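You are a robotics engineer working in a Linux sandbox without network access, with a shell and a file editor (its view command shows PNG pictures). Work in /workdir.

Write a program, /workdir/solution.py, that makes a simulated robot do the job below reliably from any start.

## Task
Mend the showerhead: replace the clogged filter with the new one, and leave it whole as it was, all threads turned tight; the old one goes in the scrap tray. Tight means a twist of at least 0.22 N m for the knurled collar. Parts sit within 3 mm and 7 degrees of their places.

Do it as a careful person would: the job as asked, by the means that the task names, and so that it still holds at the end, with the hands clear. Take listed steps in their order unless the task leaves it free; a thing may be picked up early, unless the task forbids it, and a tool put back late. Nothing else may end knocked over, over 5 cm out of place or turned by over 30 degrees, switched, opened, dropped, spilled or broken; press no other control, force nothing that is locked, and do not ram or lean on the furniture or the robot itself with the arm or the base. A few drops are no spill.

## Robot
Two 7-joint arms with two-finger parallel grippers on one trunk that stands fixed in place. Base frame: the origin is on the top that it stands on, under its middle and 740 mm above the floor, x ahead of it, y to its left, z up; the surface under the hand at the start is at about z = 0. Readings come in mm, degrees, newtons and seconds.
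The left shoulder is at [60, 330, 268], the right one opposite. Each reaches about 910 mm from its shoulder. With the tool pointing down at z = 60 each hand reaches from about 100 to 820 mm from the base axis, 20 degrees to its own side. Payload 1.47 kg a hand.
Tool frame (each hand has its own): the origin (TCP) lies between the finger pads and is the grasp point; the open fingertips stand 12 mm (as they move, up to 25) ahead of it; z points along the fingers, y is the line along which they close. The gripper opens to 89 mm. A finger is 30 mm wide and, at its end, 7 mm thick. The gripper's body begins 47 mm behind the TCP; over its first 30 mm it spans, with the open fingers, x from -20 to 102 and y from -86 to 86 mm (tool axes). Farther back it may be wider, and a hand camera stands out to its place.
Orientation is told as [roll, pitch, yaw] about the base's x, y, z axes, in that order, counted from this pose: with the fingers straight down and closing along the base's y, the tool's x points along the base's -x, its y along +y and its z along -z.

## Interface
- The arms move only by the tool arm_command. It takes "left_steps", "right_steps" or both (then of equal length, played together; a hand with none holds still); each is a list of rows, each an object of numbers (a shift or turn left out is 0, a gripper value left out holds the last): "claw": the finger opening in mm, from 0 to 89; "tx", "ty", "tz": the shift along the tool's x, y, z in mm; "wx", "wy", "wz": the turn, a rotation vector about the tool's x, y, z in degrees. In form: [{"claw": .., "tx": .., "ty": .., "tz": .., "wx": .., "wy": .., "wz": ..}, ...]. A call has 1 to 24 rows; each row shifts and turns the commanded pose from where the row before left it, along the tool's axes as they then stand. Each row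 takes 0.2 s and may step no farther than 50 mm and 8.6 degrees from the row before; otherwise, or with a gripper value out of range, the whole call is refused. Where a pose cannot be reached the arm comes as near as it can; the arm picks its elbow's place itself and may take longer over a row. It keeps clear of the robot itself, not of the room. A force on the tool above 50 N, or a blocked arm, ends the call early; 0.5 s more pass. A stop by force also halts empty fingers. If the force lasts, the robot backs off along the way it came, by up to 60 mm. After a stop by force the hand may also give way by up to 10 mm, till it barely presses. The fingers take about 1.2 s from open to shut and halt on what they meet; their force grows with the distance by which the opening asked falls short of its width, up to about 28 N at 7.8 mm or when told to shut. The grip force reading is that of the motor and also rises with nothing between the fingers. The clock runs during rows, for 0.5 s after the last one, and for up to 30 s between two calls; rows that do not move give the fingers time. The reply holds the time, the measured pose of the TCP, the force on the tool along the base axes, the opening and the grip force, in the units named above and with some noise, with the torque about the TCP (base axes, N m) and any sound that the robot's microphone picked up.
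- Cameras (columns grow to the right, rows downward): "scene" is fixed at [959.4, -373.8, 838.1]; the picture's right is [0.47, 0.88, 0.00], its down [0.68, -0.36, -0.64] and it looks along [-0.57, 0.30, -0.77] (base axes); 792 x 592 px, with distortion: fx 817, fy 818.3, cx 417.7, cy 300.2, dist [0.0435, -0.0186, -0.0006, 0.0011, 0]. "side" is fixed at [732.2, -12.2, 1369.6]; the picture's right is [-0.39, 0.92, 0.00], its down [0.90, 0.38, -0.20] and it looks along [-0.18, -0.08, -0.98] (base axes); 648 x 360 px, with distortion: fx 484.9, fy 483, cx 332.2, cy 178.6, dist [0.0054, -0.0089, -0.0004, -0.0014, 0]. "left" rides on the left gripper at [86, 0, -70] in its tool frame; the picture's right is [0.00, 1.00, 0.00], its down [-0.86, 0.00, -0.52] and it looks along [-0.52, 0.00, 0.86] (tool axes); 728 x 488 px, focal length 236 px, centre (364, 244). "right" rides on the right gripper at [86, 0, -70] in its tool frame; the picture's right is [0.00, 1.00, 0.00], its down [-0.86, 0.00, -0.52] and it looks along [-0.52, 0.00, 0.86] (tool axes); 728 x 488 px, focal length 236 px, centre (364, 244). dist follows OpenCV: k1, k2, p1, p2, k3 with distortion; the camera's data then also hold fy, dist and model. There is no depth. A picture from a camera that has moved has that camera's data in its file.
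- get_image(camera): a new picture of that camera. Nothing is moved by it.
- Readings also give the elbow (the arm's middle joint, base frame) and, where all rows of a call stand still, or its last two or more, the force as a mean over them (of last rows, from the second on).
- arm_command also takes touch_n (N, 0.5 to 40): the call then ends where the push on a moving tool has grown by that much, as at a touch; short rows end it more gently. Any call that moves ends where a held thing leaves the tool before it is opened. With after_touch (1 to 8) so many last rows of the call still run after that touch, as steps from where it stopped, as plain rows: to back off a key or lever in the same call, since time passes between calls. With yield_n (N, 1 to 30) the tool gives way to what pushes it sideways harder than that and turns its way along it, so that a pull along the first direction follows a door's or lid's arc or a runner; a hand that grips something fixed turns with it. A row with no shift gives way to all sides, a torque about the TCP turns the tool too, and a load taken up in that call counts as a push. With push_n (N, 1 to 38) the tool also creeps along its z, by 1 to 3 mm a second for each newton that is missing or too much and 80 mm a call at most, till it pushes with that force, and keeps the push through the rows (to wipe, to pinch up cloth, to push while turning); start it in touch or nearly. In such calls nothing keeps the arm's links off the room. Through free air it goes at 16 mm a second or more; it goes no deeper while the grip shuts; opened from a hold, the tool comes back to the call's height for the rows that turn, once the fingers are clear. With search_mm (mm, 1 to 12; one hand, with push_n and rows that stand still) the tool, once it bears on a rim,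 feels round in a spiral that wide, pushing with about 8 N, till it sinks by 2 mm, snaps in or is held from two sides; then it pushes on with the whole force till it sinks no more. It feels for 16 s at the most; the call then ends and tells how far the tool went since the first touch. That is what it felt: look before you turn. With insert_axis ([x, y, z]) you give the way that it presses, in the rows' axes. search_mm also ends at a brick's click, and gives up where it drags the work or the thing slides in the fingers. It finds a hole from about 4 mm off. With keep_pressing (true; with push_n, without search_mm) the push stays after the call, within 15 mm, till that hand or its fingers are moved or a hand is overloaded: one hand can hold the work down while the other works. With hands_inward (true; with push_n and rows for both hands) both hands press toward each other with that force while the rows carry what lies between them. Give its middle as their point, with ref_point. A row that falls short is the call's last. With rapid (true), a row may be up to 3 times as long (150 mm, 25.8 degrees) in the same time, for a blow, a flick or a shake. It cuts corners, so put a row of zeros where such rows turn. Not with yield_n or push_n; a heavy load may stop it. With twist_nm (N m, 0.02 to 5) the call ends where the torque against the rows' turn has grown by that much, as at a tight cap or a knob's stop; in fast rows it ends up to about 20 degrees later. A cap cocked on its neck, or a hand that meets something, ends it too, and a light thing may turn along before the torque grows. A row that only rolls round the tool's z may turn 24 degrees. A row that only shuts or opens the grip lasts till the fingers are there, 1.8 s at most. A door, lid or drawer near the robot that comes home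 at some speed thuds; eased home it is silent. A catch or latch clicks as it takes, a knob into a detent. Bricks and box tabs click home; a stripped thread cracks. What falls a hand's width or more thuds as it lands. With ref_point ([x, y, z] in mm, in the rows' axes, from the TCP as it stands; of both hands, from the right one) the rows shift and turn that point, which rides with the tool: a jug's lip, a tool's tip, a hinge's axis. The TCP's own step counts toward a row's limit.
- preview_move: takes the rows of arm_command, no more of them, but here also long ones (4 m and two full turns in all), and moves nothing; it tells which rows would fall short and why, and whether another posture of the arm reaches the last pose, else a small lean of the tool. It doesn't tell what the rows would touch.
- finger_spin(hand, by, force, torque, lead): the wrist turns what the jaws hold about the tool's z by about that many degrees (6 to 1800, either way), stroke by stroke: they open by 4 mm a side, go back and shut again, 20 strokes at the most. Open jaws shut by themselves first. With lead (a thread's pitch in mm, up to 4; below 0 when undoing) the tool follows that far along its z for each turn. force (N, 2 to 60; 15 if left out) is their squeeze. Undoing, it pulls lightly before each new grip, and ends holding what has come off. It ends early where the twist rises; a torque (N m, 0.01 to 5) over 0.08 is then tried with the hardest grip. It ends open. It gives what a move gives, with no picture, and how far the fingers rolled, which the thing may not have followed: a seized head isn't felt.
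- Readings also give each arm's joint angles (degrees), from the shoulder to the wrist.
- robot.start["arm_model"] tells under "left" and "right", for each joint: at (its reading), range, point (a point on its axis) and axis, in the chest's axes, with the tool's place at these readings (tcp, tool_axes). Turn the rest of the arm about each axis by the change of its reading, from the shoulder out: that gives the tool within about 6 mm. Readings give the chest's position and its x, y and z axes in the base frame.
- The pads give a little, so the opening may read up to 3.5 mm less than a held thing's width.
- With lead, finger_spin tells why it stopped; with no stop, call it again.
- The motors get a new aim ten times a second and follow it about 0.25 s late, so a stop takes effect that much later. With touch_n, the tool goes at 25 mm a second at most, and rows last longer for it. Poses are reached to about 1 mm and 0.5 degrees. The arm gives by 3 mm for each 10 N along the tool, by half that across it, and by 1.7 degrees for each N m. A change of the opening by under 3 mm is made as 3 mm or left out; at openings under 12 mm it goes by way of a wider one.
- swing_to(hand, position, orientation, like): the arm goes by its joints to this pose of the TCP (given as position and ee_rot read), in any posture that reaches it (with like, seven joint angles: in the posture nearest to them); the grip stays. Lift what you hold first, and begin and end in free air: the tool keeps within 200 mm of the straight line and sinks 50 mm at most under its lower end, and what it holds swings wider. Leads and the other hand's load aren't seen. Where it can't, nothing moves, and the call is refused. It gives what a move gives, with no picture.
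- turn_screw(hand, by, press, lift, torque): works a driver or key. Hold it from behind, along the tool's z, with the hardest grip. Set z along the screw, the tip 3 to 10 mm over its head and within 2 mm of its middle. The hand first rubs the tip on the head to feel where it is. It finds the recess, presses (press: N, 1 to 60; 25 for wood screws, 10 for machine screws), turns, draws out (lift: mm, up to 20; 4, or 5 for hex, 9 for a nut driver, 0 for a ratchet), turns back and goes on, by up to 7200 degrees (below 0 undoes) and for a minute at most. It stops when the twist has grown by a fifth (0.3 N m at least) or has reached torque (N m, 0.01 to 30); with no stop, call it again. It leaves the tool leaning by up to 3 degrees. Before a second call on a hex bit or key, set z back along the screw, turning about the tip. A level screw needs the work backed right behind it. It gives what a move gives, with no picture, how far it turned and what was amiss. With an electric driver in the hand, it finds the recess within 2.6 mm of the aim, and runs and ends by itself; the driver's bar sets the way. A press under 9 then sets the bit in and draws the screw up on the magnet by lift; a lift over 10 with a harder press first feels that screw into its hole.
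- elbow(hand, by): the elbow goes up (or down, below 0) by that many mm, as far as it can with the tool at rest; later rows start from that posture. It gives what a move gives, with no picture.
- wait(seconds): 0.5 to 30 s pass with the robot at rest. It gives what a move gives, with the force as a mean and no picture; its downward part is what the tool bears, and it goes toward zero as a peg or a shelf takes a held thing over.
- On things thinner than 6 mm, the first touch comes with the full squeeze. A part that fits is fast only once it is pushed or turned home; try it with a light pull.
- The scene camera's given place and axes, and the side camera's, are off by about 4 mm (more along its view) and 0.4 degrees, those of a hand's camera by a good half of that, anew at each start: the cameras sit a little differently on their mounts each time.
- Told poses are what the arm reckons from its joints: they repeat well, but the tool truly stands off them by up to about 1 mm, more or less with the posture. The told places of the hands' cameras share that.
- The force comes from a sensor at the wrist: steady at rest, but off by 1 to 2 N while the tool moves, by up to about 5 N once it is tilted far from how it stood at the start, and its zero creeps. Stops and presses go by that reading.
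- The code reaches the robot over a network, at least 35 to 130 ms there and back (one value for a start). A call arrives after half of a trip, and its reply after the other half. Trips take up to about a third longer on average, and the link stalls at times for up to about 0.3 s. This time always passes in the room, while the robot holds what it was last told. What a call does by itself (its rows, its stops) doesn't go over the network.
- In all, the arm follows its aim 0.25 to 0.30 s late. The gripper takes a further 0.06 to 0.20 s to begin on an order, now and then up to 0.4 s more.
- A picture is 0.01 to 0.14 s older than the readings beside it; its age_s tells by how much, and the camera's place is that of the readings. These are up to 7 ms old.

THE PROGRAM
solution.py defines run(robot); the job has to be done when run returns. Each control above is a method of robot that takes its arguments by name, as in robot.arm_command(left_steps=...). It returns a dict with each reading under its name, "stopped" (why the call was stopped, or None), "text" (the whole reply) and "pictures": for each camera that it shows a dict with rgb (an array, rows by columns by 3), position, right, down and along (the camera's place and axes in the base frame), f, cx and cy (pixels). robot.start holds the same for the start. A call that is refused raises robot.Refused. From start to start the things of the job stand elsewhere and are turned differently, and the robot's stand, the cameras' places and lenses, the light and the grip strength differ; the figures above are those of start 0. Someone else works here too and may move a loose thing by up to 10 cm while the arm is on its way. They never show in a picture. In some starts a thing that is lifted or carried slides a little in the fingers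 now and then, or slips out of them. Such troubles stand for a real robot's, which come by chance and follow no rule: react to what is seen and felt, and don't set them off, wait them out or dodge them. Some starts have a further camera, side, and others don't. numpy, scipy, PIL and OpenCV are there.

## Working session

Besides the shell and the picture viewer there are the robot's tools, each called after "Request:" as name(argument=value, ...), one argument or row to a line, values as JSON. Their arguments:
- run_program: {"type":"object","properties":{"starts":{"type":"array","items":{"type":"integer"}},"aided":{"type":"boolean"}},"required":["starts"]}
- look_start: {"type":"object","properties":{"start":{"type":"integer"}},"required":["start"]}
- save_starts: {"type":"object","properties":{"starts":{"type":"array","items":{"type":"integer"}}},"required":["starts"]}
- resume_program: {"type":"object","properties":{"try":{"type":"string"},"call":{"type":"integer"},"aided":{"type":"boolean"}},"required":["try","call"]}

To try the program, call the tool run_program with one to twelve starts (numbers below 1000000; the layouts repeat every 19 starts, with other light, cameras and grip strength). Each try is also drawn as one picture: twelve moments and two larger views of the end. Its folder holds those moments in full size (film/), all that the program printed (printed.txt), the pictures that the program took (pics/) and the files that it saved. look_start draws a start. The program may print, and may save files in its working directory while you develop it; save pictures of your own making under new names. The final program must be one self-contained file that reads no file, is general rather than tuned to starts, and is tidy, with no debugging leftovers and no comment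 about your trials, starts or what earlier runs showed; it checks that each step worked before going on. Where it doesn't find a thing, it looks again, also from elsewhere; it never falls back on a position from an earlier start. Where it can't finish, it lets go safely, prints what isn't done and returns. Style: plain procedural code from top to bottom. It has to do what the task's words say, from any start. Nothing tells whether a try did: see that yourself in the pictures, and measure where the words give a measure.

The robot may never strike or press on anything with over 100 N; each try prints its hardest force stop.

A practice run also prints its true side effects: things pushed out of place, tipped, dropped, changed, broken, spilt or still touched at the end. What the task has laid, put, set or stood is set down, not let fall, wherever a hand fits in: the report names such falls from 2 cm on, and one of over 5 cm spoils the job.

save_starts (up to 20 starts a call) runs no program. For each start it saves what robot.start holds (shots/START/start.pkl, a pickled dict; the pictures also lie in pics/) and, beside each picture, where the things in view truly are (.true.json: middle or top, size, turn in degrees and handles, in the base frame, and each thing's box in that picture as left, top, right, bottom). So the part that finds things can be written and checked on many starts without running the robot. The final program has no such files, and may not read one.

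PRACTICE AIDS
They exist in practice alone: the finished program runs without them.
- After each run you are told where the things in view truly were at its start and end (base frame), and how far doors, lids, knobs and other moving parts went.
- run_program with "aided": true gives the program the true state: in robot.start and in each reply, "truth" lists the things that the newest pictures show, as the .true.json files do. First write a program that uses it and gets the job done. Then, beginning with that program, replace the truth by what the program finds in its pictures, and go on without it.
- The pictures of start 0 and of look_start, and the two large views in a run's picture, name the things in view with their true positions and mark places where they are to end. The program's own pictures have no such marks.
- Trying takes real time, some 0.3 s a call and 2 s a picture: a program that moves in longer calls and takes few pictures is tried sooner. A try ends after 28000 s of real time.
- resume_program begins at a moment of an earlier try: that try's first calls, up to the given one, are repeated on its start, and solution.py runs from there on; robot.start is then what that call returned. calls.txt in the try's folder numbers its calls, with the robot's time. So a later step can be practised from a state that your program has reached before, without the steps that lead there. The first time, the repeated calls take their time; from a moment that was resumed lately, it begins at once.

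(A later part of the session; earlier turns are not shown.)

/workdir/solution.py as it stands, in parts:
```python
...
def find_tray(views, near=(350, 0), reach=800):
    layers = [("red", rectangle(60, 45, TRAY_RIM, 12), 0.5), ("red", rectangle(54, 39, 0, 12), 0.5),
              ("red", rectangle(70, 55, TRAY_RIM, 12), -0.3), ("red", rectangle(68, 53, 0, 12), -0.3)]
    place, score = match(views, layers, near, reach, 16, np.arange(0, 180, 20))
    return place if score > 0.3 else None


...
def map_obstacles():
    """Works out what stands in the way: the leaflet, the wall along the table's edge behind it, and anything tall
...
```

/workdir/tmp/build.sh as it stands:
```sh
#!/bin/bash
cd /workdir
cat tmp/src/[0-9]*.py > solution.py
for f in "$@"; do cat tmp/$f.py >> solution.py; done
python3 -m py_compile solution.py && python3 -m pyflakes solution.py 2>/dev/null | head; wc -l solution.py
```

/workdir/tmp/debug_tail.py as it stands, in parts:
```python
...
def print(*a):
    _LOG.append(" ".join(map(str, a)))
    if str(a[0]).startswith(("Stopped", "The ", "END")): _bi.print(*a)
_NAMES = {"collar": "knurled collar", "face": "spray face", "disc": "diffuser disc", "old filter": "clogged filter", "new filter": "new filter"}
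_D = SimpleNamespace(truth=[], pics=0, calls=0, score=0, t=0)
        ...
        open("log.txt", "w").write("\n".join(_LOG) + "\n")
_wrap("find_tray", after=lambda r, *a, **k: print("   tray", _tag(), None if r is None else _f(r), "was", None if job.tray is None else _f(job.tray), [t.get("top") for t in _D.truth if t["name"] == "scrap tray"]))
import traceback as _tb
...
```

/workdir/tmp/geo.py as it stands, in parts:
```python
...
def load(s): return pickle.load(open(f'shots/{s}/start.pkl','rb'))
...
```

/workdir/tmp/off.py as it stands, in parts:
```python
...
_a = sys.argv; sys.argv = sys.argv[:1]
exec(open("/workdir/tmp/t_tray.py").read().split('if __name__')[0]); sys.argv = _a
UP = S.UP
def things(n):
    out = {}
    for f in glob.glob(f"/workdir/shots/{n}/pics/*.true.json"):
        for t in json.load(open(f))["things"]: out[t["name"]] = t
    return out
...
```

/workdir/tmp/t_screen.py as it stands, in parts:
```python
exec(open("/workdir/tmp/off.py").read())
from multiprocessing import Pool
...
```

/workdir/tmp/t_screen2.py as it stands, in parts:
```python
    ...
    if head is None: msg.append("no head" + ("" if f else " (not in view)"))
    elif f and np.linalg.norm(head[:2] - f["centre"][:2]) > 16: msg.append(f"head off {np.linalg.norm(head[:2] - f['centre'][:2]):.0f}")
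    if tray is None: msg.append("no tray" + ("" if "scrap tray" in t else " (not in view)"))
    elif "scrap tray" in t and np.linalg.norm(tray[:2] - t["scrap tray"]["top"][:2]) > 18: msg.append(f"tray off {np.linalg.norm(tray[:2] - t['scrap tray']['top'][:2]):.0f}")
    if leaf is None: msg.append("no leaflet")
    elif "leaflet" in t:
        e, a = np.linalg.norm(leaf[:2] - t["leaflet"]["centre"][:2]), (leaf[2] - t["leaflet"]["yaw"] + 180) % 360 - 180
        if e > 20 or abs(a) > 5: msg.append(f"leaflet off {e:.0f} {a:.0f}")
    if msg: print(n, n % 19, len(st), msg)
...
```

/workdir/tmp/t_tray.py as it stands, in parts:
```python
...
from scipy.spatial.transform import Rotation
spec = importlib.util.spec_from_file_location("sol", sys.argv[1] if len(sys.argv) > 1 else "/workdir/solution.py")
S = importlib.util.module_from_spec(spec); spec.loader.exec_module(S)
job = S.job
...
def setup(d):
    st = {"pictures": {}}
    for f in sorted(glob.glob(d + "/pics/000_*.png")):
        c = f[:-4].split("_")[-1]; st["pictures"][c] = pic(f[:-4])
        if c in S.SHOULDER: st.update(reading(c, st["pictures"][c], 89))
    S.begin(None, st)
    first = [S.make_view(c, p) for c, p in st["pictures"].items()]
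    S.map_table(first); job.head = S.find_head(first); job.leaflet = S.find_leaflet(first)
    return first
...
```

```bash
cd /workdir; cat > tmp/t_screen3.py <<'EOF'
import pickle, glob, numpy as np, collections, re
hands = collections.defaultdict(collections.Counter)
for d in glob.glob("/workdir/runs/0[56]*"):
    n = int(d.split("start")[1].split("_")[0]); l, r = (len(glob.glob(f"{d}/pics/*_{h}.png")) for h in ("left", "right"))
    hands[n % 19]["left" if l > r else "right"] += 1
print({k: dict(v) for k, v in sorted(hands.items())})
r = pickle.load(open("/workdir/tmp/screen.pkl", "rb"))
for key in ("warm", "green", "bright", "grain", "sharp", "white"):
    v = sorted((float(st[c][key]), n, c) for n, st, *_ in r for c in [hands[n % 19].most_common(1)[0][0]])
    print(key, "low", [(round(a, 3), n) for a, n, c in v[:4]], "high", [(round(a, 3), n) for a, n, c in v[-4:]])
EOF
python tmp/t_screen3.py
cp solution.py tmp/sol_bg.py
cat > tmp/t_screen4.py <<'EOF'
src = open("/workdir/tmp/off.py").read()
import builtins
_t = open("/workdir/tmp/t_tray.py").read().split('if __name__')[0].replace('"/workdir/solution.py"', '"/workdir/tmp/sol_bg.py"').replace('c = f[:-4].split("_")[-1]; st', 'c = f[:-4].split("_")[-1]\n        if c == "side": continue\n        st')
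exec(src.replace('''exec(open("/workdir/tmp/t_tray.py").read().split('if __name__')[0])''', 'exec(_t)'))
cv2.setNumThreads(1)
for n in range(1000, 1200):
    first = setup(f"/workdir/shots/{n}"); t = things(n); S.map_obstacles(); tray = job.tray = S.find_tray(first); head, leaf = job.head, job.leaflet
    for x in t.values(): x.setdefault("top", x.get("centre")); x.setdefault("centre", x["top"])
    msg = []; f = t.get("spray face")
    if head is None: msg.append("no head")
    elif np.linalg.norm(head[:2] - f["centre"][:2]) > 16: msg.append(f"head off {np.linalg.norm(head[:2] - f['centre'][:2]):.0f}")
    if tray is None: msg.append("no tray")
    elif np.linalg.norm(tray[:2] - t["scrap tray"]["top"][:2]) > 18: msg.append(f"tray off {np.linalg.norm(tray[:2] - t['scrap tray']['top'][:2]):.0f}")
    if leaf is None: msg.append("no leaflet")
    else:
        e, a = np.linalg.norm(leaf[:2] - t["leaflet"]["centre"][:2]), (leaf[2] - t["leaflet"]["yaw"] + 180) % 360 - 180
        if e > 20 or abs(a) > 5: msg.append(f"leaflet off {e:.0f} {a:.0f}")
    if msg: print(n, n % 19, job.cameras, msg, flush=True)
print("done")
EOF
OMP_NUM_THREADS=1 nohup nice python tmp/t_screen4.py > tmp/screen4.txt 2>&1 &
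sleep 15; cat tmp/screen4.txt; cat tmp/noside_tail.py; cat tmp/debug_tail.py | head -70; cat tmp/s.sh
```

```text
{0: {'right': 5}, 1: {'left': 5}, 2: {'right': 5}, 3: {'right': 4}, 4: {'left': 5}, 5: {'left': 5}, 6: {'left': 4, 'right': 3}, 7: {'right': 7}, 8: {'left': 8}, 9: {'right': 8}, 10: {'right': 9}, 11: {'left': 10}, 12: {'right': 8}, 13: {'right': 7}, 14: {'right': 10}, 15: {'left': 1, 'right': 7}, 16: {'right': 6}, 17: {'right': 6}, 18: {'right': 5}}
warm low [(-0.223, 1094), (-0.185, 1111), (-0.177, 1081), (-0.158, 1030)] high [(0.139, 1069), (0.144, 1192), (0.147, 1147), (0.156, 1152)]
green low [(-0.511, 1027), (-0.502, 1138), (-0.497, 1107), (-0.496, 1186)] high [(-0.386, 1004), (-0.386, 1002), (-0.366, 1135), (-0.363, 1179)]
bright low [(77.0, 1029), (77.0, 1038), (77.0, 1077), (80.0, 1027)] high [(142.0, 1076), (145.0, 1190), (155.0, 1129), (167.0, 1187)]
grain low [(0.004, 1018), (0.004, 1030), (0.004, 1069), (0.004, 1113)] high [(0.016, 1160), (0.016, 1154), (0.017, 1174), (0.018, 1165)]
sharp low [(1.774, 1032), (1.785, 1152), (1.815, 1184), (1.843, 1045)] high [(3.24, 1176), (3.255, 1130), (3.262, 1139), (3.419, 1162)]
white low [(0.0, 1002), (0.0, 1005), (0.0, 1006), (0.0, 1007)] high [(0.004, 1019), (0.004, 1076), (0.011, 1129), (0.089, 1187)]


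# ================================================================ practice only: no side camera
_run2 = run
def run(robot):
    robot.start["pictures"].pop("side", None)
    _run2(robot)


# ================================================================ development logging only
import time as _time, builtins as _bi
_LOG = []
def print(*a):
    _LOG.append(" ".join(map(str, a)))
    if str(a[0]).startswith(("Stopped", "The ", "END")): _bi.print(*a)
_NAMES = {"collar": "knurled collar", "face": "spray face", "disc": "diffuser disc", "old filter": "clogged filter", "new filter": "new filter"}
_D = SimpleNamespace(truth=[], pics=0, calls=0, score=0, t=0)
def _true(name):
    for t in _D.truth:
        if t["name"] == _NAMES[name]: return t
def _tt(name):
    t = _true(name)
    return "" if t is None else f"TRUE {t['centre']} tilt {t['tilt']} yaw {t['yaw']}"
def _f(v, n=1): return np.round(np.asarray(v, float), n).tolist()
class _Robot:
    def __init__(self, robot): self._r = robot; self.start = robot.start; self.Refused = robot.Refused
    def __getattr__(self, name):
        def call(**k):
            r = getattr(self._r, name)(**k); _D.calls += 1; _D.t = r.get("t", _D.t)
            if name == "get_image": _D.pics += 1; _D.truth = r.get("truth", [])
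            if name == "preview_move" and "every row" not in r["text"]: print("      preview:", r["text"][:300].replace("\n", " "))
            ex = {k: v for k, v in r.items() if not k.startswith(("left_", "right_", "chest", "text", "truth", "pictures", "stopped", "t")) and "allow" not in k and "stops so far" not in k}
            if ex and name not in ("preview_move", "elbow") and "as much as was asked" not in str(ex): print("      extra:", name, str(ex)[:300])
            return r
        return call
def _wrap(fn, before=None, after=None):
    old = globals()[fn]
    def new(*a, **k):
        if before: before(*a, **k)
        r = old(*a, **k)
        if after: after(r, *a, **k)
        return r
    new.__name__ = fn; globals()[fn] = new
def _tag(): return f"[c{_D.calls} p{_D.pics} t{_D.t:.0f}]"
def _bf(r, *a, **k): _D.scores = getattr(_D, "scores", []) + [round(float(r[0]), 2)]
_wrap("best_fit", after=_bf)
def _sc():
    s, _D.scores = getattr(_D, "scores", []), []
    return s
def _s0(*a, **k): _sc()
def _sight(r, name, hand, reach, least=0):
    p = job.parts[name]; print("   sight", _tag(), name, hand, _sc(), p.where, _f(p.centre), _f(p.axis, 2), _tt(name))
_wrap("sight", _s0, _sight)
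_wrap("lose", lambda name, why: print("   LOSE", _tag(), name, why, _sc(), _f(job.parts[name].centre), _tt(name)))
def _cg0(name, view): _sc(); _D.prev = job.parts[name].centre.copy(), job.parts[name].axis.copy()
def _cg(r, name, view):
    p = job.parts[name]; print("   grip ", _tag(), name, _sc(), "in hand", _f(p.centre), round(upright_pitch(p.axis), 1), "change", _f(p.centre - _D.prev[0]), "->", _f(part_pose(name)[0]), _tt(name))
_wrap("check_grip", _cg0, _cg)
_wrap("persist", lambda n, step, *a: print("==", _tag(), step.__name__, [x for x in a if isinstance(x, str)], "cpu", round(_time.process_time())))
_wrap("travel", after=lambda r, hand, goal, then=None: print("   travel", _tag(), hand, _f(goal, 0), "off", _f(tool_pose(hand) - job.aim[hand]), "j", _f(job.reading[hand + "_joint angles"], 0), "elb", round(np.linalg.norm(job.reading[hand + "_elbow"] - arm_model(hand, job.aim[hand][None])[0][0, 0, :3]))))
_wrap("make_way", after=lambda r, hand, path: print("   make_way", hand, _f(job.aim[hand], 0), "j", _f(job.reading[hand + "_joint angles"], 0), "elb", job.reading[hand + "_elbow"]))
_wrap("choose_hand", after=lambda r: print("   hand", job.hand, job.yaws, _f(job.view_yaws)))
_wrap("survey", after=lambda r, s: print("   head", _f(job.head), "tray", _f(job.tray), "leaflet", None if job.leaflet is None else _f(job.leaflet), job.cameras))
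_wrap("calibrate", _s0, lambda r: print("   head", _f(job.head), "error", _f(job.mount[job.hand][0], 2), _sc(), _tt("face")))
_wrap("spot_part", after=lambda r, name, v, near: print("   spot", _tag(), name, round(float(r[0]), 2), r[1] is not None and (_f(r[1]), _f(r[2], 2))))
def _mv(r, hand, *c, **k):
    if k.get("touch_n") or (k.get("twist_nm") and r):
        n = held_by(hand)
        print("      move", _tag(), r, _f(tool_pose(hand)), "goal", _f(c[-1]), "F", job.reading[hand + "_wrist_force"], "T", job.reading[hand + "_torque"], "w", job.reading[hand + "_width"], _f(part_pose(n)[0]) if n else "")
_wrap("move", after=_mv)
import pickle as _pickle, copy as _copy
_D.cases = []
def _case(r, hand, subject):
    state = {k: _copy.deepcopy(getattr(job, k, None)) for k in ("parts", "head", "tray", "leaflet", "mount", "aim", "collar_height", "hand")}
    state["reading"] = {k: v for k, v in job.reading.items() if k.startswith(("left_", "right_"))}
    _D.cases.append(dict(pic=_D.pics, hand=hand, subject=subject, state=state, truth=_D.truth))
_wrap("close_look", after=_case)
#!/bin/bash
# slips and troubles only
for d in "$@"; do echo "#### $d"; grep -E "Trouble|TEST|LOSE|Stopped|Traceback|Error|END|not clear|spot|stopped|hardest" /workdir/runs/$d/log.txt | grep -v "Trouble: the .* \(slipped\|is not where\|was not between\|cannot be taken\)" | awk '!/hardest/ || !seen[$0]++' | awk '/^TEST/{print; skip=1; next} skip&&/slipped/{skip=0; next} {skip=0; print}' | sed 's/\.0\([],]\)/\1/g; s/, /,/g; s/^ *//; s/ p[0-9]* t[0-9]*\]/]/; s/is not where it was expected/absent/; s/out of the fingers//; s/ yaw .*//; s/ w 0.0//' | cut -c1-130; done
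```

```bash
cd /workdir; tmp/build.sh debug_tail
```

```text
1936 solution.py
```

Request:
run_program(
  starts=[1094,1111,1152,1027,1179,1029,1187,1129,1165,1032,1162,1158],
)

```text
start 1094: the program ran to its end; ended at 554 s after 289 calls; force stops 0; side effects: none; picture: runs/079_start1094/film.png
truly, at the start (base frame, mm): new filter middle [319.0, 70.0, 30.0], turned -45.0 degrees; spray face middle [225.0, 0.0, 96.0], turned -90.0 degrees; knurled collar middle [225.0, 0.0, 79.0], turned -90.0 degrees; scrap tray top [88.0, -162.0, 4.0], turned -123.0 degrees; leaflet middle [532.0, 22.0, 133.0], turned -84.0 degrees
truly, at the end (base frame, mm): spray face middle [225.0, -1.0, 96.0], turned -91.0 degrees; knurled collar middle [225.0, 0.0, 79.0], turned 20.0 degrees; clogged filter middle [104.0, -141.0, 34.0], turned -90.0 degrees; scrap tray top [88.0, -162.0, 4.0], turned -123.0 degrees; leaflet middle [532.0, 22.0, 133.0], turned -84.0 degrees; tape measure middle [595.0, -280.0, 33.0], turned -3.0 degrees
truly, parts that move: small spray bottle trigger turns from 0 (shut) to 20 (open) degrees: -0 at the start, -0 to -0 on the way, -0 at the end
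The collar is tightened with 0.43 N m.
The new filter is in, the showerhead is whole and tight, and the clogged filter is in the scrap tray.
END [c289 p48 t554] cpu 90

start 1111: the program ran to its end; ended at 575 s after 297 calls; force stops 0; side effects: none; picture: runs/079_start1111/film.png
truly, at the start (base frame, mm): new filter middle [458.0, 262.0, 30.0], turned 102.0 degrees; spray face middle [301.0, 194.0, 96.0], turned -135.0 degrees; knurled collar middle [301.0, 194.0, 79.0], turned -135.0 degrees; scrap tray top [153.0, 94.0, 4.0], turned -165.0 degrees; leaflet middle [468.0, 9.0, 133.0], turned -145.0 degrees; scrap tray middle [153.0, 94.0, 14.0], turned -165.0 degrees
truly, at the end (base frame, mm): spray face middle [301.0, 195.0, 96.0], turned -135.0 degrees; knurled collar middle [301.0, 194.0, 79.0], turned -24.0 degrees; clogged filter middle [154.0, 94.0, 34.0], turned -115.0 degrees; scrap tray top [153.0, 94.0, 4.0], turned -165.0 degrees; leaflet middle [468.0, 9.0, 133.0], turned -145.0 degrees; tape measure middle [364.0, -265.0, 33.0], turned -48.0 degrees; scrap tray middle [153.0, 94.0, 14.0], turned -165.0 degrees
truly, parts that move: small spray bottle trigger turns from 0 (shut) to 20 (open) degrees: -0 at the start, -0 to -0 on the way, -0 at the end
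The collar is tightened with 0.59 N m.
The new filter is in, the showerhead is whole and tight, and the clogged filter is in the scrap tray.
END [c297 p48 t575] cpu 90

start 1152: the program ran to its end; ended at 873 s after 447 calls; force stops 0; side effects: none; picture: runs/079_start1152/film.png
truly, at the start (base frame, mm): new filter middle [367.0, 342.0, 30.0], turned -140.0 degrees; spray face middle [301.0, 194.0, 96.0], turned -135.0 degrees; knurled collar middle [301.0, 194.0, 79.0], turned -135.0 degrees; scrap tray top [132.0, 78.0, 4.0], turned -137.0 degrees; leaflet middle [485.0, 61.0, 133.0], turned -140.0 degrees; scrap tray middle [132.0, 78.0, 14.0], turned -137.0 degrees
truly, at the end (base frame, mm): spray face middle [301.0, 195.0, 96.0], turned -176.0 degrees; knurled collar middle [301.0, 194.0, 79.0], turned -21.0 degrees; clogged filter middle [132.0, 76.0, 34.0], turned -135.0 degrees; scrap tray top [132.0, 78.0, 4.0], turned -137.0 degrees; leaflet middle [485.0, 61.0, 133.0], turned -140.0 degrees; tape measure middle [364.0, -265.0, 33.0], turned -48.0 degrees; scrap tray middle [132.0, 78.0, 14.0], turned -137.0 degrees
truly, parts that move: small spray bottle trigger turns from 0 (shut) to 20 (open) degrees: -0 at the start, -0 to -0 on the way, -0 at the end
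The collar is tightened with 0.45 N m.
The new filter is in, the showerhead is whole and tight, and the clogged filter is in the scrap tray.
END [c447 p91 t873] cpu 215

start 1027: the program ran to its end; ended at 566 s after 297 calls; force stops 0; side effects: none; picture: runs/079_start1027/film.png
truly, at the start (base frame, mm): new filter middle [210.0, -17.0, 30.0], turned 151.0 degrees; spray face middle [275.0, -250.0, 96.0], turned -90.0 degrees; knurled collar middle [275.0, -250.0, 79.0], turned -90.0 degrees; scrap tray top [257.0, -485.0, 4.0], turned -116.0 degrees; leaflet middle [527.0, -234.0, 133.0], turned -87.0 degrees; scrap tray middle [257.0, -485.0, 14.0], turned -116.0 degrees; tape measure middle [645.0, -530.0, 33.0], turned -3.0 degrees; small spray bottle trigger middle [696.0, -761.0, 180.0], turned to -0.0 degrees (shut 0.0, open 20.0)
truly, at the end (base frame, mm): spray face middle [275.0, -251.0, 96.0], turned -91.0 degrees; knurled collar middle [275.0, -250.0, 79.0], turned 18.0 degrees; clogged filter middle [268.0, -467.0, 34.0], turned -90.0 degrees; scrap tray top [257.0, -485.0, 4.0], turned -116.0 degrees; leaflet middle [527.0, -234.0, 133.0], turned -87.0 degrees
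truly, parts that move: small spray bottle trigger turns from 0 (shut) to 20 (open) degrees: -0 at the start, -0 to -0 on the way, -0 at the end
The collar is tightened with 0.59 N m.
The new filter is in, the showerhead is whole and tight, and the clogged filter is in the scrap tray.
END [c297 p49 t566] cpu 95

start 1179: the program ran to its end; ended at 593 s after 307 calls; force stops 0; side effects: none; picture: runs/079_start1179/film.png
truly, at the start (base frame, mm): new filter middle [209.0, -17.0, 30.0], turned 151.0 degrees; spray face middle [275.0, -250.0, 96.0], turned -90.0 degrees; knurled collar middle [275.0, -250.0, 79.0], turned -90.0 degrees; scrap tray top [257.0, -485.0, 4.0], turned -116.0 degrees; leaflet middle [527.0, -234.0, 133.0], turned -87.0 degrees; scrap tray middle [257.0, -485.0, 14.0], turned -116.0 degrees; tape measure middle [645.0, -530.0, 33.0], turned -3.0 degrees; small spray bottle trigger middle [695.0, -761.0, 180.0], turned to -0.0 degrees (shut 0.0, open 20.0)
truly, at the end (base frame, mm): spray face middle [275.0, -250.0, 96.0], turned -89.0 degrees; knurled collar middle [275.0, -250.0, 79.0], turned 22.0 degrees; clogged filter middle [266.0, -466.0, 34.0], turned -90.0 degrees; scrap tray top [257.0, -485.0, 4.0], turned -116.0 degrees; leaflet middle [527.0, -234.0, 133.0], turned -87.0 degrees
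truly, parts that move: small spray bottle trigger turns from 0 (shut) to 20 (open) degrees: -0 at the start, -0 to -0 on the way, -0 at the end
The collar is tightened with 0.52 N m.
The new filter is in, the showerhead is whole and tight, and the clogged filter is in the scrap tray.
END [c307 p50 t593] cpu 98

start 1029: the program ran to its end; ended at 630 s after 318 calls; force stops 0; side effects: none; picture: runs/079_start1029/film.png
truly, at the start (base frame, mm): new filter middle [134.0, -16.0, 30.0], turned 70.0 degrees; spray face middle [225.0, 100.0, 96.0], turned -90.0 degrees; knurled collar middle [225.0, 100.0, 79.0], turned -90.0 degrees; scrap tray top [191.0, -160.0, 4.0], turned -115.0 degrees; leaflet middle [507.0, 205.0, 133.0], turned -97.0 degrees; tape measure middle [595.0, -180.0, 33.0], turned -3.0 degrees; scrap tray middle [191.0, -160.0, 14.0], turned -115.0 degrees
truly, at the end (base frame, mm): spray face middle [225.0, 101.0, 96.0], turned -93.0 degrees; knurled collar middle [225.0, 100.0, 79.0], turned 13.0 degrees; clogged filter middle [194.0, -158.0, 34.0], turned -90.0 degrees; scrap tray top [191.0, -160.0, 4.0], turned -115.0 degrees; leaflet middle [507.0, 205.0, 133.0], turned -97.0 degrees; scrap tray middle [191.0, -160.0, 14.0], turned -115.0 degrees; tape measure middle [595.0, -180.0, 33.0], turned -3.0 degrees
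truly, parts that move: small spray bottle trigger turns from 0 (shut) to 20 (open) degrees: -0 at the start, -0 to -0 on the way, -0 at the end
The collar is tightened with 0.57 N m.
The new filter is in, the showerhead is whole and tight, and the clogged filter is in the scrap tray.
END [c318 p55 t630] cpu 113

start 1187: the program ran to its end; ended at 576 s after 302 calls; force stops 0; side effects: none; picture: runs/079_start1187/film.png
truly, at the start (base frame, mm): new filter middle [458.0, 262.0, 30.0], turned 102.0 degrees; spray face middle [301.0, 194.0, 96.0], turned -135.0 degrees; knurled collar middle [301.0, 194.0, 79.0], turned -135.0 degrees; scrap tray top [153.0, 94.0, 4.0], turned -165.0 degrees; leaflet middle [468.0, 9.0, 133.0], turned -145.0 degrees
truly, at the end (base frame, mm): spray face middle [300.0, 194.0, 96.0], turned -135.0 degrees; knurled collar middle [301.0, 194.0, 79.0], turned -25.0 degrees; clogged filter middle [154.0, 95.0, 34.0], turned -135.0 degrees; scrap tray top [153.0, 94.0, 4.0], turned -165.0 degrees; leaflet middle [468.0, 9.0, 133.0], turned -145.0 degrees; tape measure middle [364.0, -265.0, 33.0], turned -48.0 degrees; scrap tray middle [153.0, 94.0, 14.0], turned -165.0 degrees
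truly, parts that move: small spray bottle trigger turns from 0 (shut) to 20 (open) degrees: -0 at the start, -0 to -0 on the way, -0 at the end
The collar is tightened with 0.43 N m.
The new filter is in, the showerhead is whole and tight, and the clogged filter is in the scrap tray.
END [c302 p49 t576] cpu 94

start 1129: the program ran to its end; ended at 591 s after 322 calls; force stops 0; side effects: none; picture: runs/079_start1129/film.png
truly, at the start (base frame, mm): new filter middle [216.0, -322.0, 30.0], turned 167.0 degrees; spray face middle [75.0, -100.0, 96.0], turned 90.0 degrees; knurled collar middle [75.0, -100.0, 79.0], turned 90.0 degrees; scrap tray top [196.0, 97.0, 4.0], turned 86.0 degrees; scrap tray middle [196.0, 97.0, 14.0], turned 86.0 degrees
truly, at the end (base frame, mm): spray face middle [75.0, -101.0, 96.0], turned 89.0 degrees; knurled collar middle [75.0, -100.0, 79.0], turned 144.0 degrees; clogged filter middle [196.0, 98.0, 34.0], turned 90.0 degrees; scrap tray top [196.0, 97.0, 4.0], turned 86.0 degrees; scrap tray middle [196.0, 97.0, 14.0], turned 86.0 degrees
The collar is tightened with 0.58 N m.
The new filter is in, the showerhead is whole and tight, and the clogged filter is in the scrap tray.
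END [c322 p48 t590] cpu 99

start 1165: the program ran to its end; ended at 548 s after 285 calls; force stops 0; side effects: none; picture: runs/079_start1165/film.png
truly, at the start (base frame, mm): new filter middle [221.0, 326.0, 30.0], turned -173.0 degrees; spray face middle [175.0, 0.0, 96.0], turned -90.0 degrees; knurled collar middle [175.0, 0.0, 79.0], turned -90.0 degrees; scrap tray top [91.0, -195.0, 4.0], turned -107.0 degrees; leaflet middle [463.0, 129.0, 133.0], turned -75.0 degrees; tape measure middle [545.0, -280.0, 33.0], turned -3.0 degrees
truly, at the end (base frame, mm): spray face middle [176.0, 0.0, 96.0], turned -89.0 degrees; knurled collar middle [175.0, 0.0, 79.0], turned 25.0 degrees; clogged filter middle [98.0, -173.0, 34.0], turned -30.0 degrees; scrap tray top [91.0, -195.0, 4.0], turned -107.0 degrees; leaflet middle [463.0, 129.0, 133.0], turned -75.0 degrees
truly, parts that move: small spray bottle trigger turns from 0 (shut) to 20 (open) degrees: -0 at the start, -0 to -0 on the way, -0 at the end
The collar is tightened with 0.43 N m.
The new filter is in, the showerhead is whole and tight, and the clogged filter is in the scrap tray.
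END [c285 p48 t548] cpu 88

start 1032: the program ran to its end; ended at 758 s after 395 calls; force stops 0; side effects: none; picture: runs/079_start1032/film.png
truly, at the start (base frame, mm): new filter middle [221.0, 326.0, 30.0], turned -173.0 degrees; spray face middle [175.0, 0.0, 96.0], turned -90.0 degrees; knurled collar middle [175.0, 0.0, 79.0], turned -90.0 degrees; scrap tray top [91.0, -195.0, 4.0], turned -107.0 degrees; leaflet middle [463.0, 129.0, 133.0], turned -75.0 degrees; tape measure middle [545.0, -280.0, 33.0], turned -3.0 degrees; scrap tray middle [91.0, -195.0, 14.0], turned -107.0 degrees
truly, at the end (base frame, mm): spray face middle [175.0, -1.0, 96.0], turned -91.0 degrees; knurled collar middle [175.0, 0.0, 79.0], turned 24.0 degrees; clogged filter middle [99.0, -176.0, 34.0], turned 29.0 degrees; scrap tray top [91.0, -195.0, 4.0], turned -107.0 degrees; small spray bottle trigger middle [596.0, -511.0, 180.0], turned to -0.0 degrees (shut 0.0, open 20.0); leaflet middle [463.0, 129.0, 133.0], turned -75.0 degrees; small spray bottle middle [585.0, -540.0, 112.0], turned -110.0 degrees; tape measure middle [545.0, -280.0, 33.0], turned -3.0 degrees
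truly, parts that move: small spray bottle trigger turns from 0 (shut) to 20 (open) degrees: -0 at the start, -0 to -0 on the way, -0 at the end
The collar is tightened with 0.44 N m.
The new filter is in, the showerhead is whole and tight, and the clogged filter is in the scrap tray.
END [c395 p72 t758] cpu 148

start 1162: the program ran to its end; ended at 594 s after 315 calls; force stops 0; side effects: none; picture: runs/079_start1162/film.png
truly, at the start (base frame, mm): new filter middle [134.0, -16.0, 30.0], turned 70.0 degrees; spray face middle [225.0, 100.0, 96.0], turned -90.0 degrees; knurled collar middle [225.0, 100.0, 79.0], turned -90.0 degrees; scrap tray top [191.0, -160.0, 4.0], turned -115.0 degrees; leaflet middle [507.0, 205.0, 133.0], turned -97.0 degrees; tape measure middle [595.0, -180.0, 33.0], turned -3.0 degrees; scrap tray middle [191.0, -160.0, 14.0], turned -115.0 degrees
truly, at the end (base frame, mm): spray face middle [225.0, 101.0, 96.0], turned -90.0 degrees; knurled collar middle [225.0, 100.0, 79.0], turned 15.0 degrees; clogged filter middle [191.0, -160.0, 34.0], turned -102.0 degrees; scrap tray top [191.0, -160.0, 4.0], turned -115.0 degrees; leaflet middle [507.0, 205.0, 133.0], turned -97.0 degrees; scrap tray middle [191.0, -160.0, 14.0], turned -115.0 degrees; tape measure middle [595.0, -180.0, 33.0], turned -3.0 degrees
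The collar is tightened with 0.47 N m.
The new filter is in, the showerhead is whole and tight, and the clogged filter is in the scrap tray.
END [c315 p51 t594] cpu 100

start 1158: the program ran to its end; ended at 561 s after 287 calls; force stops 0; side effects: none; picture: runs/079_start1158/film.png
truly, at the start (base frame, mm): new filter middle [366.0, -291.0, 30.0], turned 143.0 degrees; spray face middle [400.0, -75.0, 96.0], turned 0.0 degrees; knurled collar middle [400.0, -75.0, 79.0], turned 0.0 degrees; scrap tray top [697.0, 47.0, 4.0], turned -12.0 degrees; leaflet middle [376.0, 107.0, 133.0], turned 0.0 degrees
truly, at the end (base frame, mm): spray face middle [400.0, -75.0, 96.0], turned -1.0 degrees; knurled collar middle [400.0, -75.0, 79.0], turned 105.0 degrees; clogged filter middle [701.0, 46.0, 34.0], turned 0.0 degrees; scrap tray top [697.0, 47.0, 4.0], turned -12.0 degrees; tape measure middle [681.0, 295.0, 33.0], turned 87.0 degrees; small spray bottle trigger middle [911.0, 345.0, 180.0], turned to -0.0 degrees (shut 0.0, open 20.0); leaflet middle [376.0, 107.0, 133.0], turned 0.0 degrees; scrap tray middle [697.0, 47.0, 14.0], turned -12.0 degrees; small spray bottle middle [940.0, 335.0, 112.0], turned -20.0 degrees
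truly, parts that move: small spray bottle trigger turns from 0 (shut) to 20 (open) degrees: -0 at the start, -0 to -0 on the way, -0 at the end
The collar is tightened with 0.51 N m.
The new filter is in, the showerhead is whole and tight, and the clogged filter is in the scrap tray.
END [c287 p48 t561] cpu 85
```

```bash
cd /workdir; cat tmp/screen4.txt; tmp/s.sh $(ls runs | grep ^079); cat tmp/w.sh
```

```text
1015 8 ['left', 'right', 'scene'] ['tray off 21', 'no leaflet']
1019 12 ['left', 'right', 'scene'] ['tray off 22']
1032 6 ['left', 'right', 'scene'] ['no tray']
Traceback (most recent call last):
  File "/workdir/tmp/t_screen4.py", line 16, in <module>
    e, a = np.linalg.norm(leaf[:2] - t["leaflet"]["centre"][:2]), (leaf[2] - t["leaflet"]["yaw"] + 180) % 360 - 180
                                     ~^^^^^^^^^^^
KeyError: 'leaflet'
#### 079_start1027
spot [c15] new filter 0.63 ([213,-17,30],[0,0,1])
END [c297] cpu 95
#### 079_start1029
spot [c19] new filter 0.59 ([143,-9,30],[0,0,1])
LOSE [c153] new filter absent [0.11,0.24] [143,-9,30] 
LOSE [c158] new filter absent [0.12,0.21] [225,100.2,74] 
spot [c170] new filter 0.5 ([98,45,30],[0,0,1])
ROUTE not clear? [c187] right new filter low 75 blocked 0 max 5.0 [[89,42,141,0,-15,-140],[141,57,194,0,-15,-140],[193,73,194,0,-1
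END [c318] cpu 113
#### 079_start1032
spot [c18] new filter 0.58 ([224,315,30],[0,0,1])
LOSE [c165] new filter slipped  [] [180.4,177.8,157.6] 
spot [c169] new filter 0.61 ([206,261,17.5],[0,1,0])
Trouble: the new filter has slid in the fingers.
LOSE [c244] new filter slipped  [] [342.2,-167.1,105.1] 
spot [c248] new filter 0.66 ([344,-171,30],[0,0,1])
END [c395] cpu 148
#### 079_start1094
spot [c15] new filter 0.68 ([318,70,30],[0,0,1])
END [c289] cpu 90
#### 079_start1111
spot [c13] new filter 0.7 ([460,264,30],[0,0,1])
END [c297] cpu 90
#### 079_start1129
spot [c15] new filter 0.62 ([218,-321,30],[0,0,1])
END [c322] cpu 99
#### 079_start1152
spot [c14] new filter 0.57 ([367,345,30],[0,0,1])
LOSE [c200] face absent [0.08,0.09] [180.6,-69.4,15.1] 
spot [c205] face 0.47 ([-81,-370,23.6],[0.92,-0.38,-0.1])
ROUTE not clear? [c208] right None low 78 blocked 0 max 8.0 [[181,-70,95,0,0,-110],[181,-70,195,0,0,-110],[31,-94,195,0,0,-106],[-
LOSE [c212] face absent [0.3,0.31] [-81,-370,23.6] 
ROUTE not clear? [c216] right None low 109 blocked 0 max 7.1 [[-105,-232,126,0,0,-80],[-105,-232,340,0,0,-80],[26,-75,340,0,0,-138
spot [c223] face 0.28 ([-165,264,23.6],[-0.7,0.7,-0.1])
ROUTE not clear? [c225] left None low 404 blocked 0 max 6.7 [[310,81,420,0,-0,-134],[79,74,490,0,-0,-263],[-165,264,100,0,0,-400]]
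LOSE [c230] face absent [0.23,0.25] [-165,264,23.6] 
ROUTE not clear? [c231] left None low 83 blocked 0 max 7.4 [[-165,264,99,0,0,-400],[22,69,490,0,0,-202],[210,30,420,0,0,-153]]
spot [c240] face 0.41 ([-69,-343,23.6],[0.92,-0.38,-0.1])
LOSE [c250] face absent [0.19,0.37] [-69,-343,23.6] 
spot [c263] face 0.44 ([99,-351,23.6],[-0.38,0.92,-0.1])
LOSE [c269] face absent [0.3,0.4] [99,-351,23.6] 
spot [c277] face 0.41 ([-201,-277,23.6],[0.7,-0.7,-0.1])
Trouble: the face lies otherwise than was thought.
ROUTE not clear? [c292] right None low 75 blocked 0 max 6.8 [[-232,-246,100,-0,-40,-45],[-232,-246,100,-0,-40,-45],[-213,-181,100,
LOSE [c295] face absent [0.3,0.29] [-236.9,-247,23.5] 
ROUTE not clear? [c299] right None low 75 blocked 0 max 6.7 [[-237,-247,95,0,0,45],[-38,-114,540,0,0,-53],[160,20,540,0,0,-151],[1
spot [c305] face 0.43 ([-193,-294,23.6],[0.7,-0.7,-0.1])
LOSE [c311] face absent [0.32,0.32] [-193,-294,23.6] 
ROUTE not clear? [c318] right None low 82 blocked 0 max 7.4 [[-181,-225,99,0,0,-100],[93,-43,370,0,0,-187],[560,-80,340,0,0,-265]]
spot [c324] face 0.31 ([51,287,23.6],[-0.92,-0.38,-0.1])
LOSE [c334] face absent [0.28,0.44] [51,287,23.6] 
ROUTE not clear? [c337] right None low 107 blocked 3 max 2.9 [[-19,166,124,-0,0,60],[171,18,410,-0,0,-17],[360,-130,340,0,0,-93]]
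spot [c342] face 0.3 ([145,-152,15.2],[0,0,1])
END [c447] cpu 215
#### 079_start1158
spot [c16] new filter 0.62 ([367,-286,30],[0,0,1])
END [c287] cpu 85
#### 079_start1162
spot [c15] new filter 0.63 ([140,-15,30],[0,0,1])
LOSE [c137] old filter slipped  [] [225,99.6,150.6] 
END [c315] cpu 100
#### 079_start1165
spot [c15] new filter 0.58 ([225,322,30],[0,0,1])
END [c285] cpu 88
#### 079_start1179
spot [c15] new filter 0.61 ([210,-18,30],[0,0,1])
END [c307] cpu 98
#### 079_start1187
spot [c13] new filter 0.62 ([464,261,30],[0,0,1])
END [c302] cpu 94
#!/bin/bash
# w.sh run fromcall tocall
awk -v a=$2 -v b=$3 '{ if (match($0,/\[c[0-9]+/)) c=substr($0,RSTART+2,RLENGTH-2)+0; if (c>=a && c<=b) print }' /workdir/runs/$1/log.txt | grep -v "stops so far" | sed 's/ off \[.*\] j / j /; s/ goal .* w / w /; s/\.0\([],]\)/\1/g; s/, /,/g; s/^ *//' | cut -c1-${4:-170}
```

```bash
cd /workdir; ls runs/079_start1152/pics | grep png | tr '\n' ' '; ls runs/079_start1152; tail -30 tmp/debug_tail.py; cat tmp/mont.py; cat tmp/t_reg2.py | head -40
```

```text
000_left.png 000_right.png 000_scene.png 000_side.png 010_scene.png 011_right.png 012_left.png 013_side.png 014_scene.png 015_right.png 016_left.png 017_side.png 027_right.png 031_right.png 035_right.png 039_right.png 043_right.png 106_right.png 112_right.png 119_right.png 128_right.png 134_right.png 141_right.png 150_right.png 155_right.png 162_right.png 171_right.png 176_right.png 183_right.png 187_right.png 197_right.png 203_right.png 212_right.png 217_right.png 223_right.png 225_right.png 231_right.png 237_right.png 239_scene.png 240_right.png 241_left.png 242_side.png 249_right.png 258_scene.png 259_right.png 260_left.png 261_side.png 268_left.png 276_scene.png 277_right.png 278_left.png 279_side.png 289_right.png 300_scene.png 301_right.png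 302_left.png 303_side.png 309_right.png 315_scene.png 316_right.png 317_left.png 318_side.png 324_right.png 331_right.png 337_right.png 345_scene.png 346_right.png 347_left.png 348_side.png 354_right.png 365_scene.png 366_right.png 367_left.png 368_side.png 378_right.png 384_scene.png 385_right.png 386_left.png 387_side.png 393_right.png 398_right.png 402_right.png 409_right.png 411_right.png 416_right.png 422_right.png 426_right.png 433_right.png 435_right.png 440_right.png 490_right.png 491_scene.png 492_right.png 493_left.png 494_side.png calls.txt
cases.pkl
film
film.png
log.txt
pics
printed.txt
solution.py
def run(robot):
    try:
        _run(_Robot(robot))
    finally:
        print("END", _tag(), "cpu", round(_time.process_time()))
        _pickle.dump(_D.cases, open("cases.pkl", "wb"))
        open("log.txt", "w").write("\n".join(_LOG) + "\n")
_wrap("find_tray", after=lambda r, *a, **k: print("   tray", _tag(), None if r is None else _f(r), "was", None if job.tray is None else _f(job.tray), [t.get("top") for t in _D.truth if t["name"] == "scrap tray"]))
import traceback as _tb
_persist0 = persist
def persist(*a):
    try: return _persist0(*a)
    except (GiveUp, Trouble): raise
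    except Exception:
        print("Traceback", _tb.format_exc()); raise
def _fo(hand, route):
    name = held_by(hand); w = job.reading[hand + "_width"]; pose = job.aim[hand]
    low = lowest_finger(pose, w); load = None
    if name:
        c, a = part_pose(name); low = min(low, c[2] - support(name, a)); load = job.parts[name].centre + body_points(name, job.parts[name].axis)
    if job.head is None: return
    costs = pose_costs(hand, between(route, 10, 5), w, load=load)
    if low < clear_height(pose) - 5 or costs.max() >= 5:
        print("   ROUTE not clear?", _tag(), hand, name, "low", round(float(low)), "blocked", int((costs >= BLOCKED).sum()), "max", _f(costs[costs < BLOCKED].max(initial=0)), [_f(p, 0) for p in route])
_wrap("follow", _fo)
_wrap("pull_out", lambda n: print("   spot PULL", _tag(), n, _f(job.parts[n].centre), _f(job.parts[n].axis, 2)), lambda r, n: print("   spot PULLED", _tag(), r, _f(job.parts[n].centre), _f(job.parts[n].axis, 2), _tt(n)))
def _dump(n):
    _D.dumps = getattr(_D, "dumps", 0) + 1
    if _D.dumps <= 3: _pickle.dump({k: v for k, v in vars(job).items() if k != "robot"}, open(f"pull{_D.dumps}.pkl", "wb"))
_wrap("choose_slide", _dump)
import sys,cv2,numpy as np,os
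# mont.py out cols scale files...
out,cols,sc=sys.argv[1],int(sys.argv[2]),float(sys.argv[3])
crop=None
fs=sys.argv[4:]
if ',' in fs[0]: crop=list(map(int,fs[0].split(',')));fs=fs[1:]
ims=[]
for f in fs:
    im=cv2.imread(f)
    if crop: im=im[crop[1]:crop[3],crop[0]:crop[2]]
    im=cv2.resize(im,None,fx=sc,fy=sc,interpolation=cv2.INTER_CUBIC if sc>1 else cv2.INTER_AREA)
    p=f.split('/'); cv2.putText(im,(p[1] if len(p)>2 else '')+' '+p[-1][:-4],(4,14),0,.5,(0,255,255),1)
    ims.append(im)
H=max(i.shape[0] for i in ims);W=max(i.shape[1] for i in ims)
rows=(len(ims)+cols-1)//cols
M=np.zeros((H*rows,W*cols,3),np.uint8)
for k,i in enumerate(ims): M[k//cols*H:k//cols*H+i.shape[0],k%cols*W:k%cols*W+i.shape[1]]=i
cv2.imwrite(out,M)
exec(open('/workdir/tmp/rep.py').read())
_bf=best_fit; sc=[]
def best_fit(*a,**k):
    r=_bf(*a,**k); sc.append(round(float(r[0]),2)); return r
res={}; cells=cell_centres(); set_room(stand_heights()); room=job.room
want=None
if os.path.exists('tmp/want.pkl'): want=pickle.load(open('tmp/want.pkl','rb'))
for run in sys.argv[2:]:
    for c in cases(run):
        n=c['subject']; t=true_of(c); p=c['state']['parts'][n]
        if p.where not in('table','tray') or t is None or np.linalg.norm(p.centre-t['centre'])>30: continue
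        if want is not None and (run,c['pic']) not in want: continue
        v=restore(c); sc.clear(); t0=time.time(); p=job.parts[n]; job.room=room
        close_look=lambda h,s:v
        try: sight(n,c['hand'],24,0.3)
        except Trouble as e: pass
        err=round(float(np.linalg.norm(p.centre-t['centre'])),1)
        tilt=angle_between(p.axis,UP); tt=t['tilt']
        if n=='disc': tt=min(tt,180-tt)
        res[run,c['pic']]=(n,p.where,list(sc),err,round(float(tilt-tt)),round(time.time()-t0,1))
pickle.dump(res,open(sys.argv[1],'wb'))
```

```bash
cd /workdir; d=runs/079_start1152/pics; python tmp/mont.py tmp/m2.png 3 0.8 $d/237_right.png $d/239_scene.png $d/242_side.png $d/259_right.png $d/260_left.png $d/277_right.png $d/301_right.png $d/316_right.png $d/385_right.png; cat tmp/rep.py
```

```text
exec(open('/workdir/tmp/dev.py').read())
import copy
NAMES = {"collar": "knurled collar", "face": "spray face", "disc": "diffuser disc", "old filter": "clogged filter", "new filter": "new filter"}
def cases(run):
    cs = pickle.load(open(f'runs/{run}/cases.pkl','rb'))
    pics = sorted(f for f in glob.glob(f'runs/{run}/pics/*.png') if not os.path.basename(f).startswith('000'))
    pics.sort(key=lambda f:int(os.path.basename(f).split('_')[0]))
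    for c in cs: c['file'] = pics[c['pic']-1]; c['run']=run
    return cs
_d0 = geo.load(0)
def restore(c):
    begin(None,_d0)
    vars(job).update(copy.deepcopy(c['state']))
    for q in job.parts.values(): vars(q).setdefault('by_ends',False); vars(q).setdefault('searches',0); vars(q).setdefault('fell',False)
    p = geo.pic(c['file'][:-4])
    return make_view(c['hand'], p, c['subject'])
def true_of(c, name=None):
    for t in c['truth']:
        if t['name']==NAMES[name or c['subject']]: return t
def restore_full(c, s):
    d=geo.load(s); begin(None,d)
    views=[make_view(k,p) for k,p in d['pictures'].items()]
    map_table(views); vars(job).update(copy.deepcopy(c['state']))
    for f in sorted(glob.glob(f"runs/{c['run']}/pics/*.png"), key=lambda f:int(os.path.basename(f).split('_')[0]))[4:12]:
        cam=f[:-4].split('_')[-1]
        p=geo.pic(f[:-4])
        if cam in SHOULDER:
            A=np.array([p['right'],p['down'],p['along']]).T@job.mount[cam][1]
            job.reading[cam+'_position']=list(np.array(p['position'])-A@job.mount[cam][0])
            map_table([make_view(cam,p)])
    vars(job).update(copy.deepcopy(c['state'])); map_obstacles()
```

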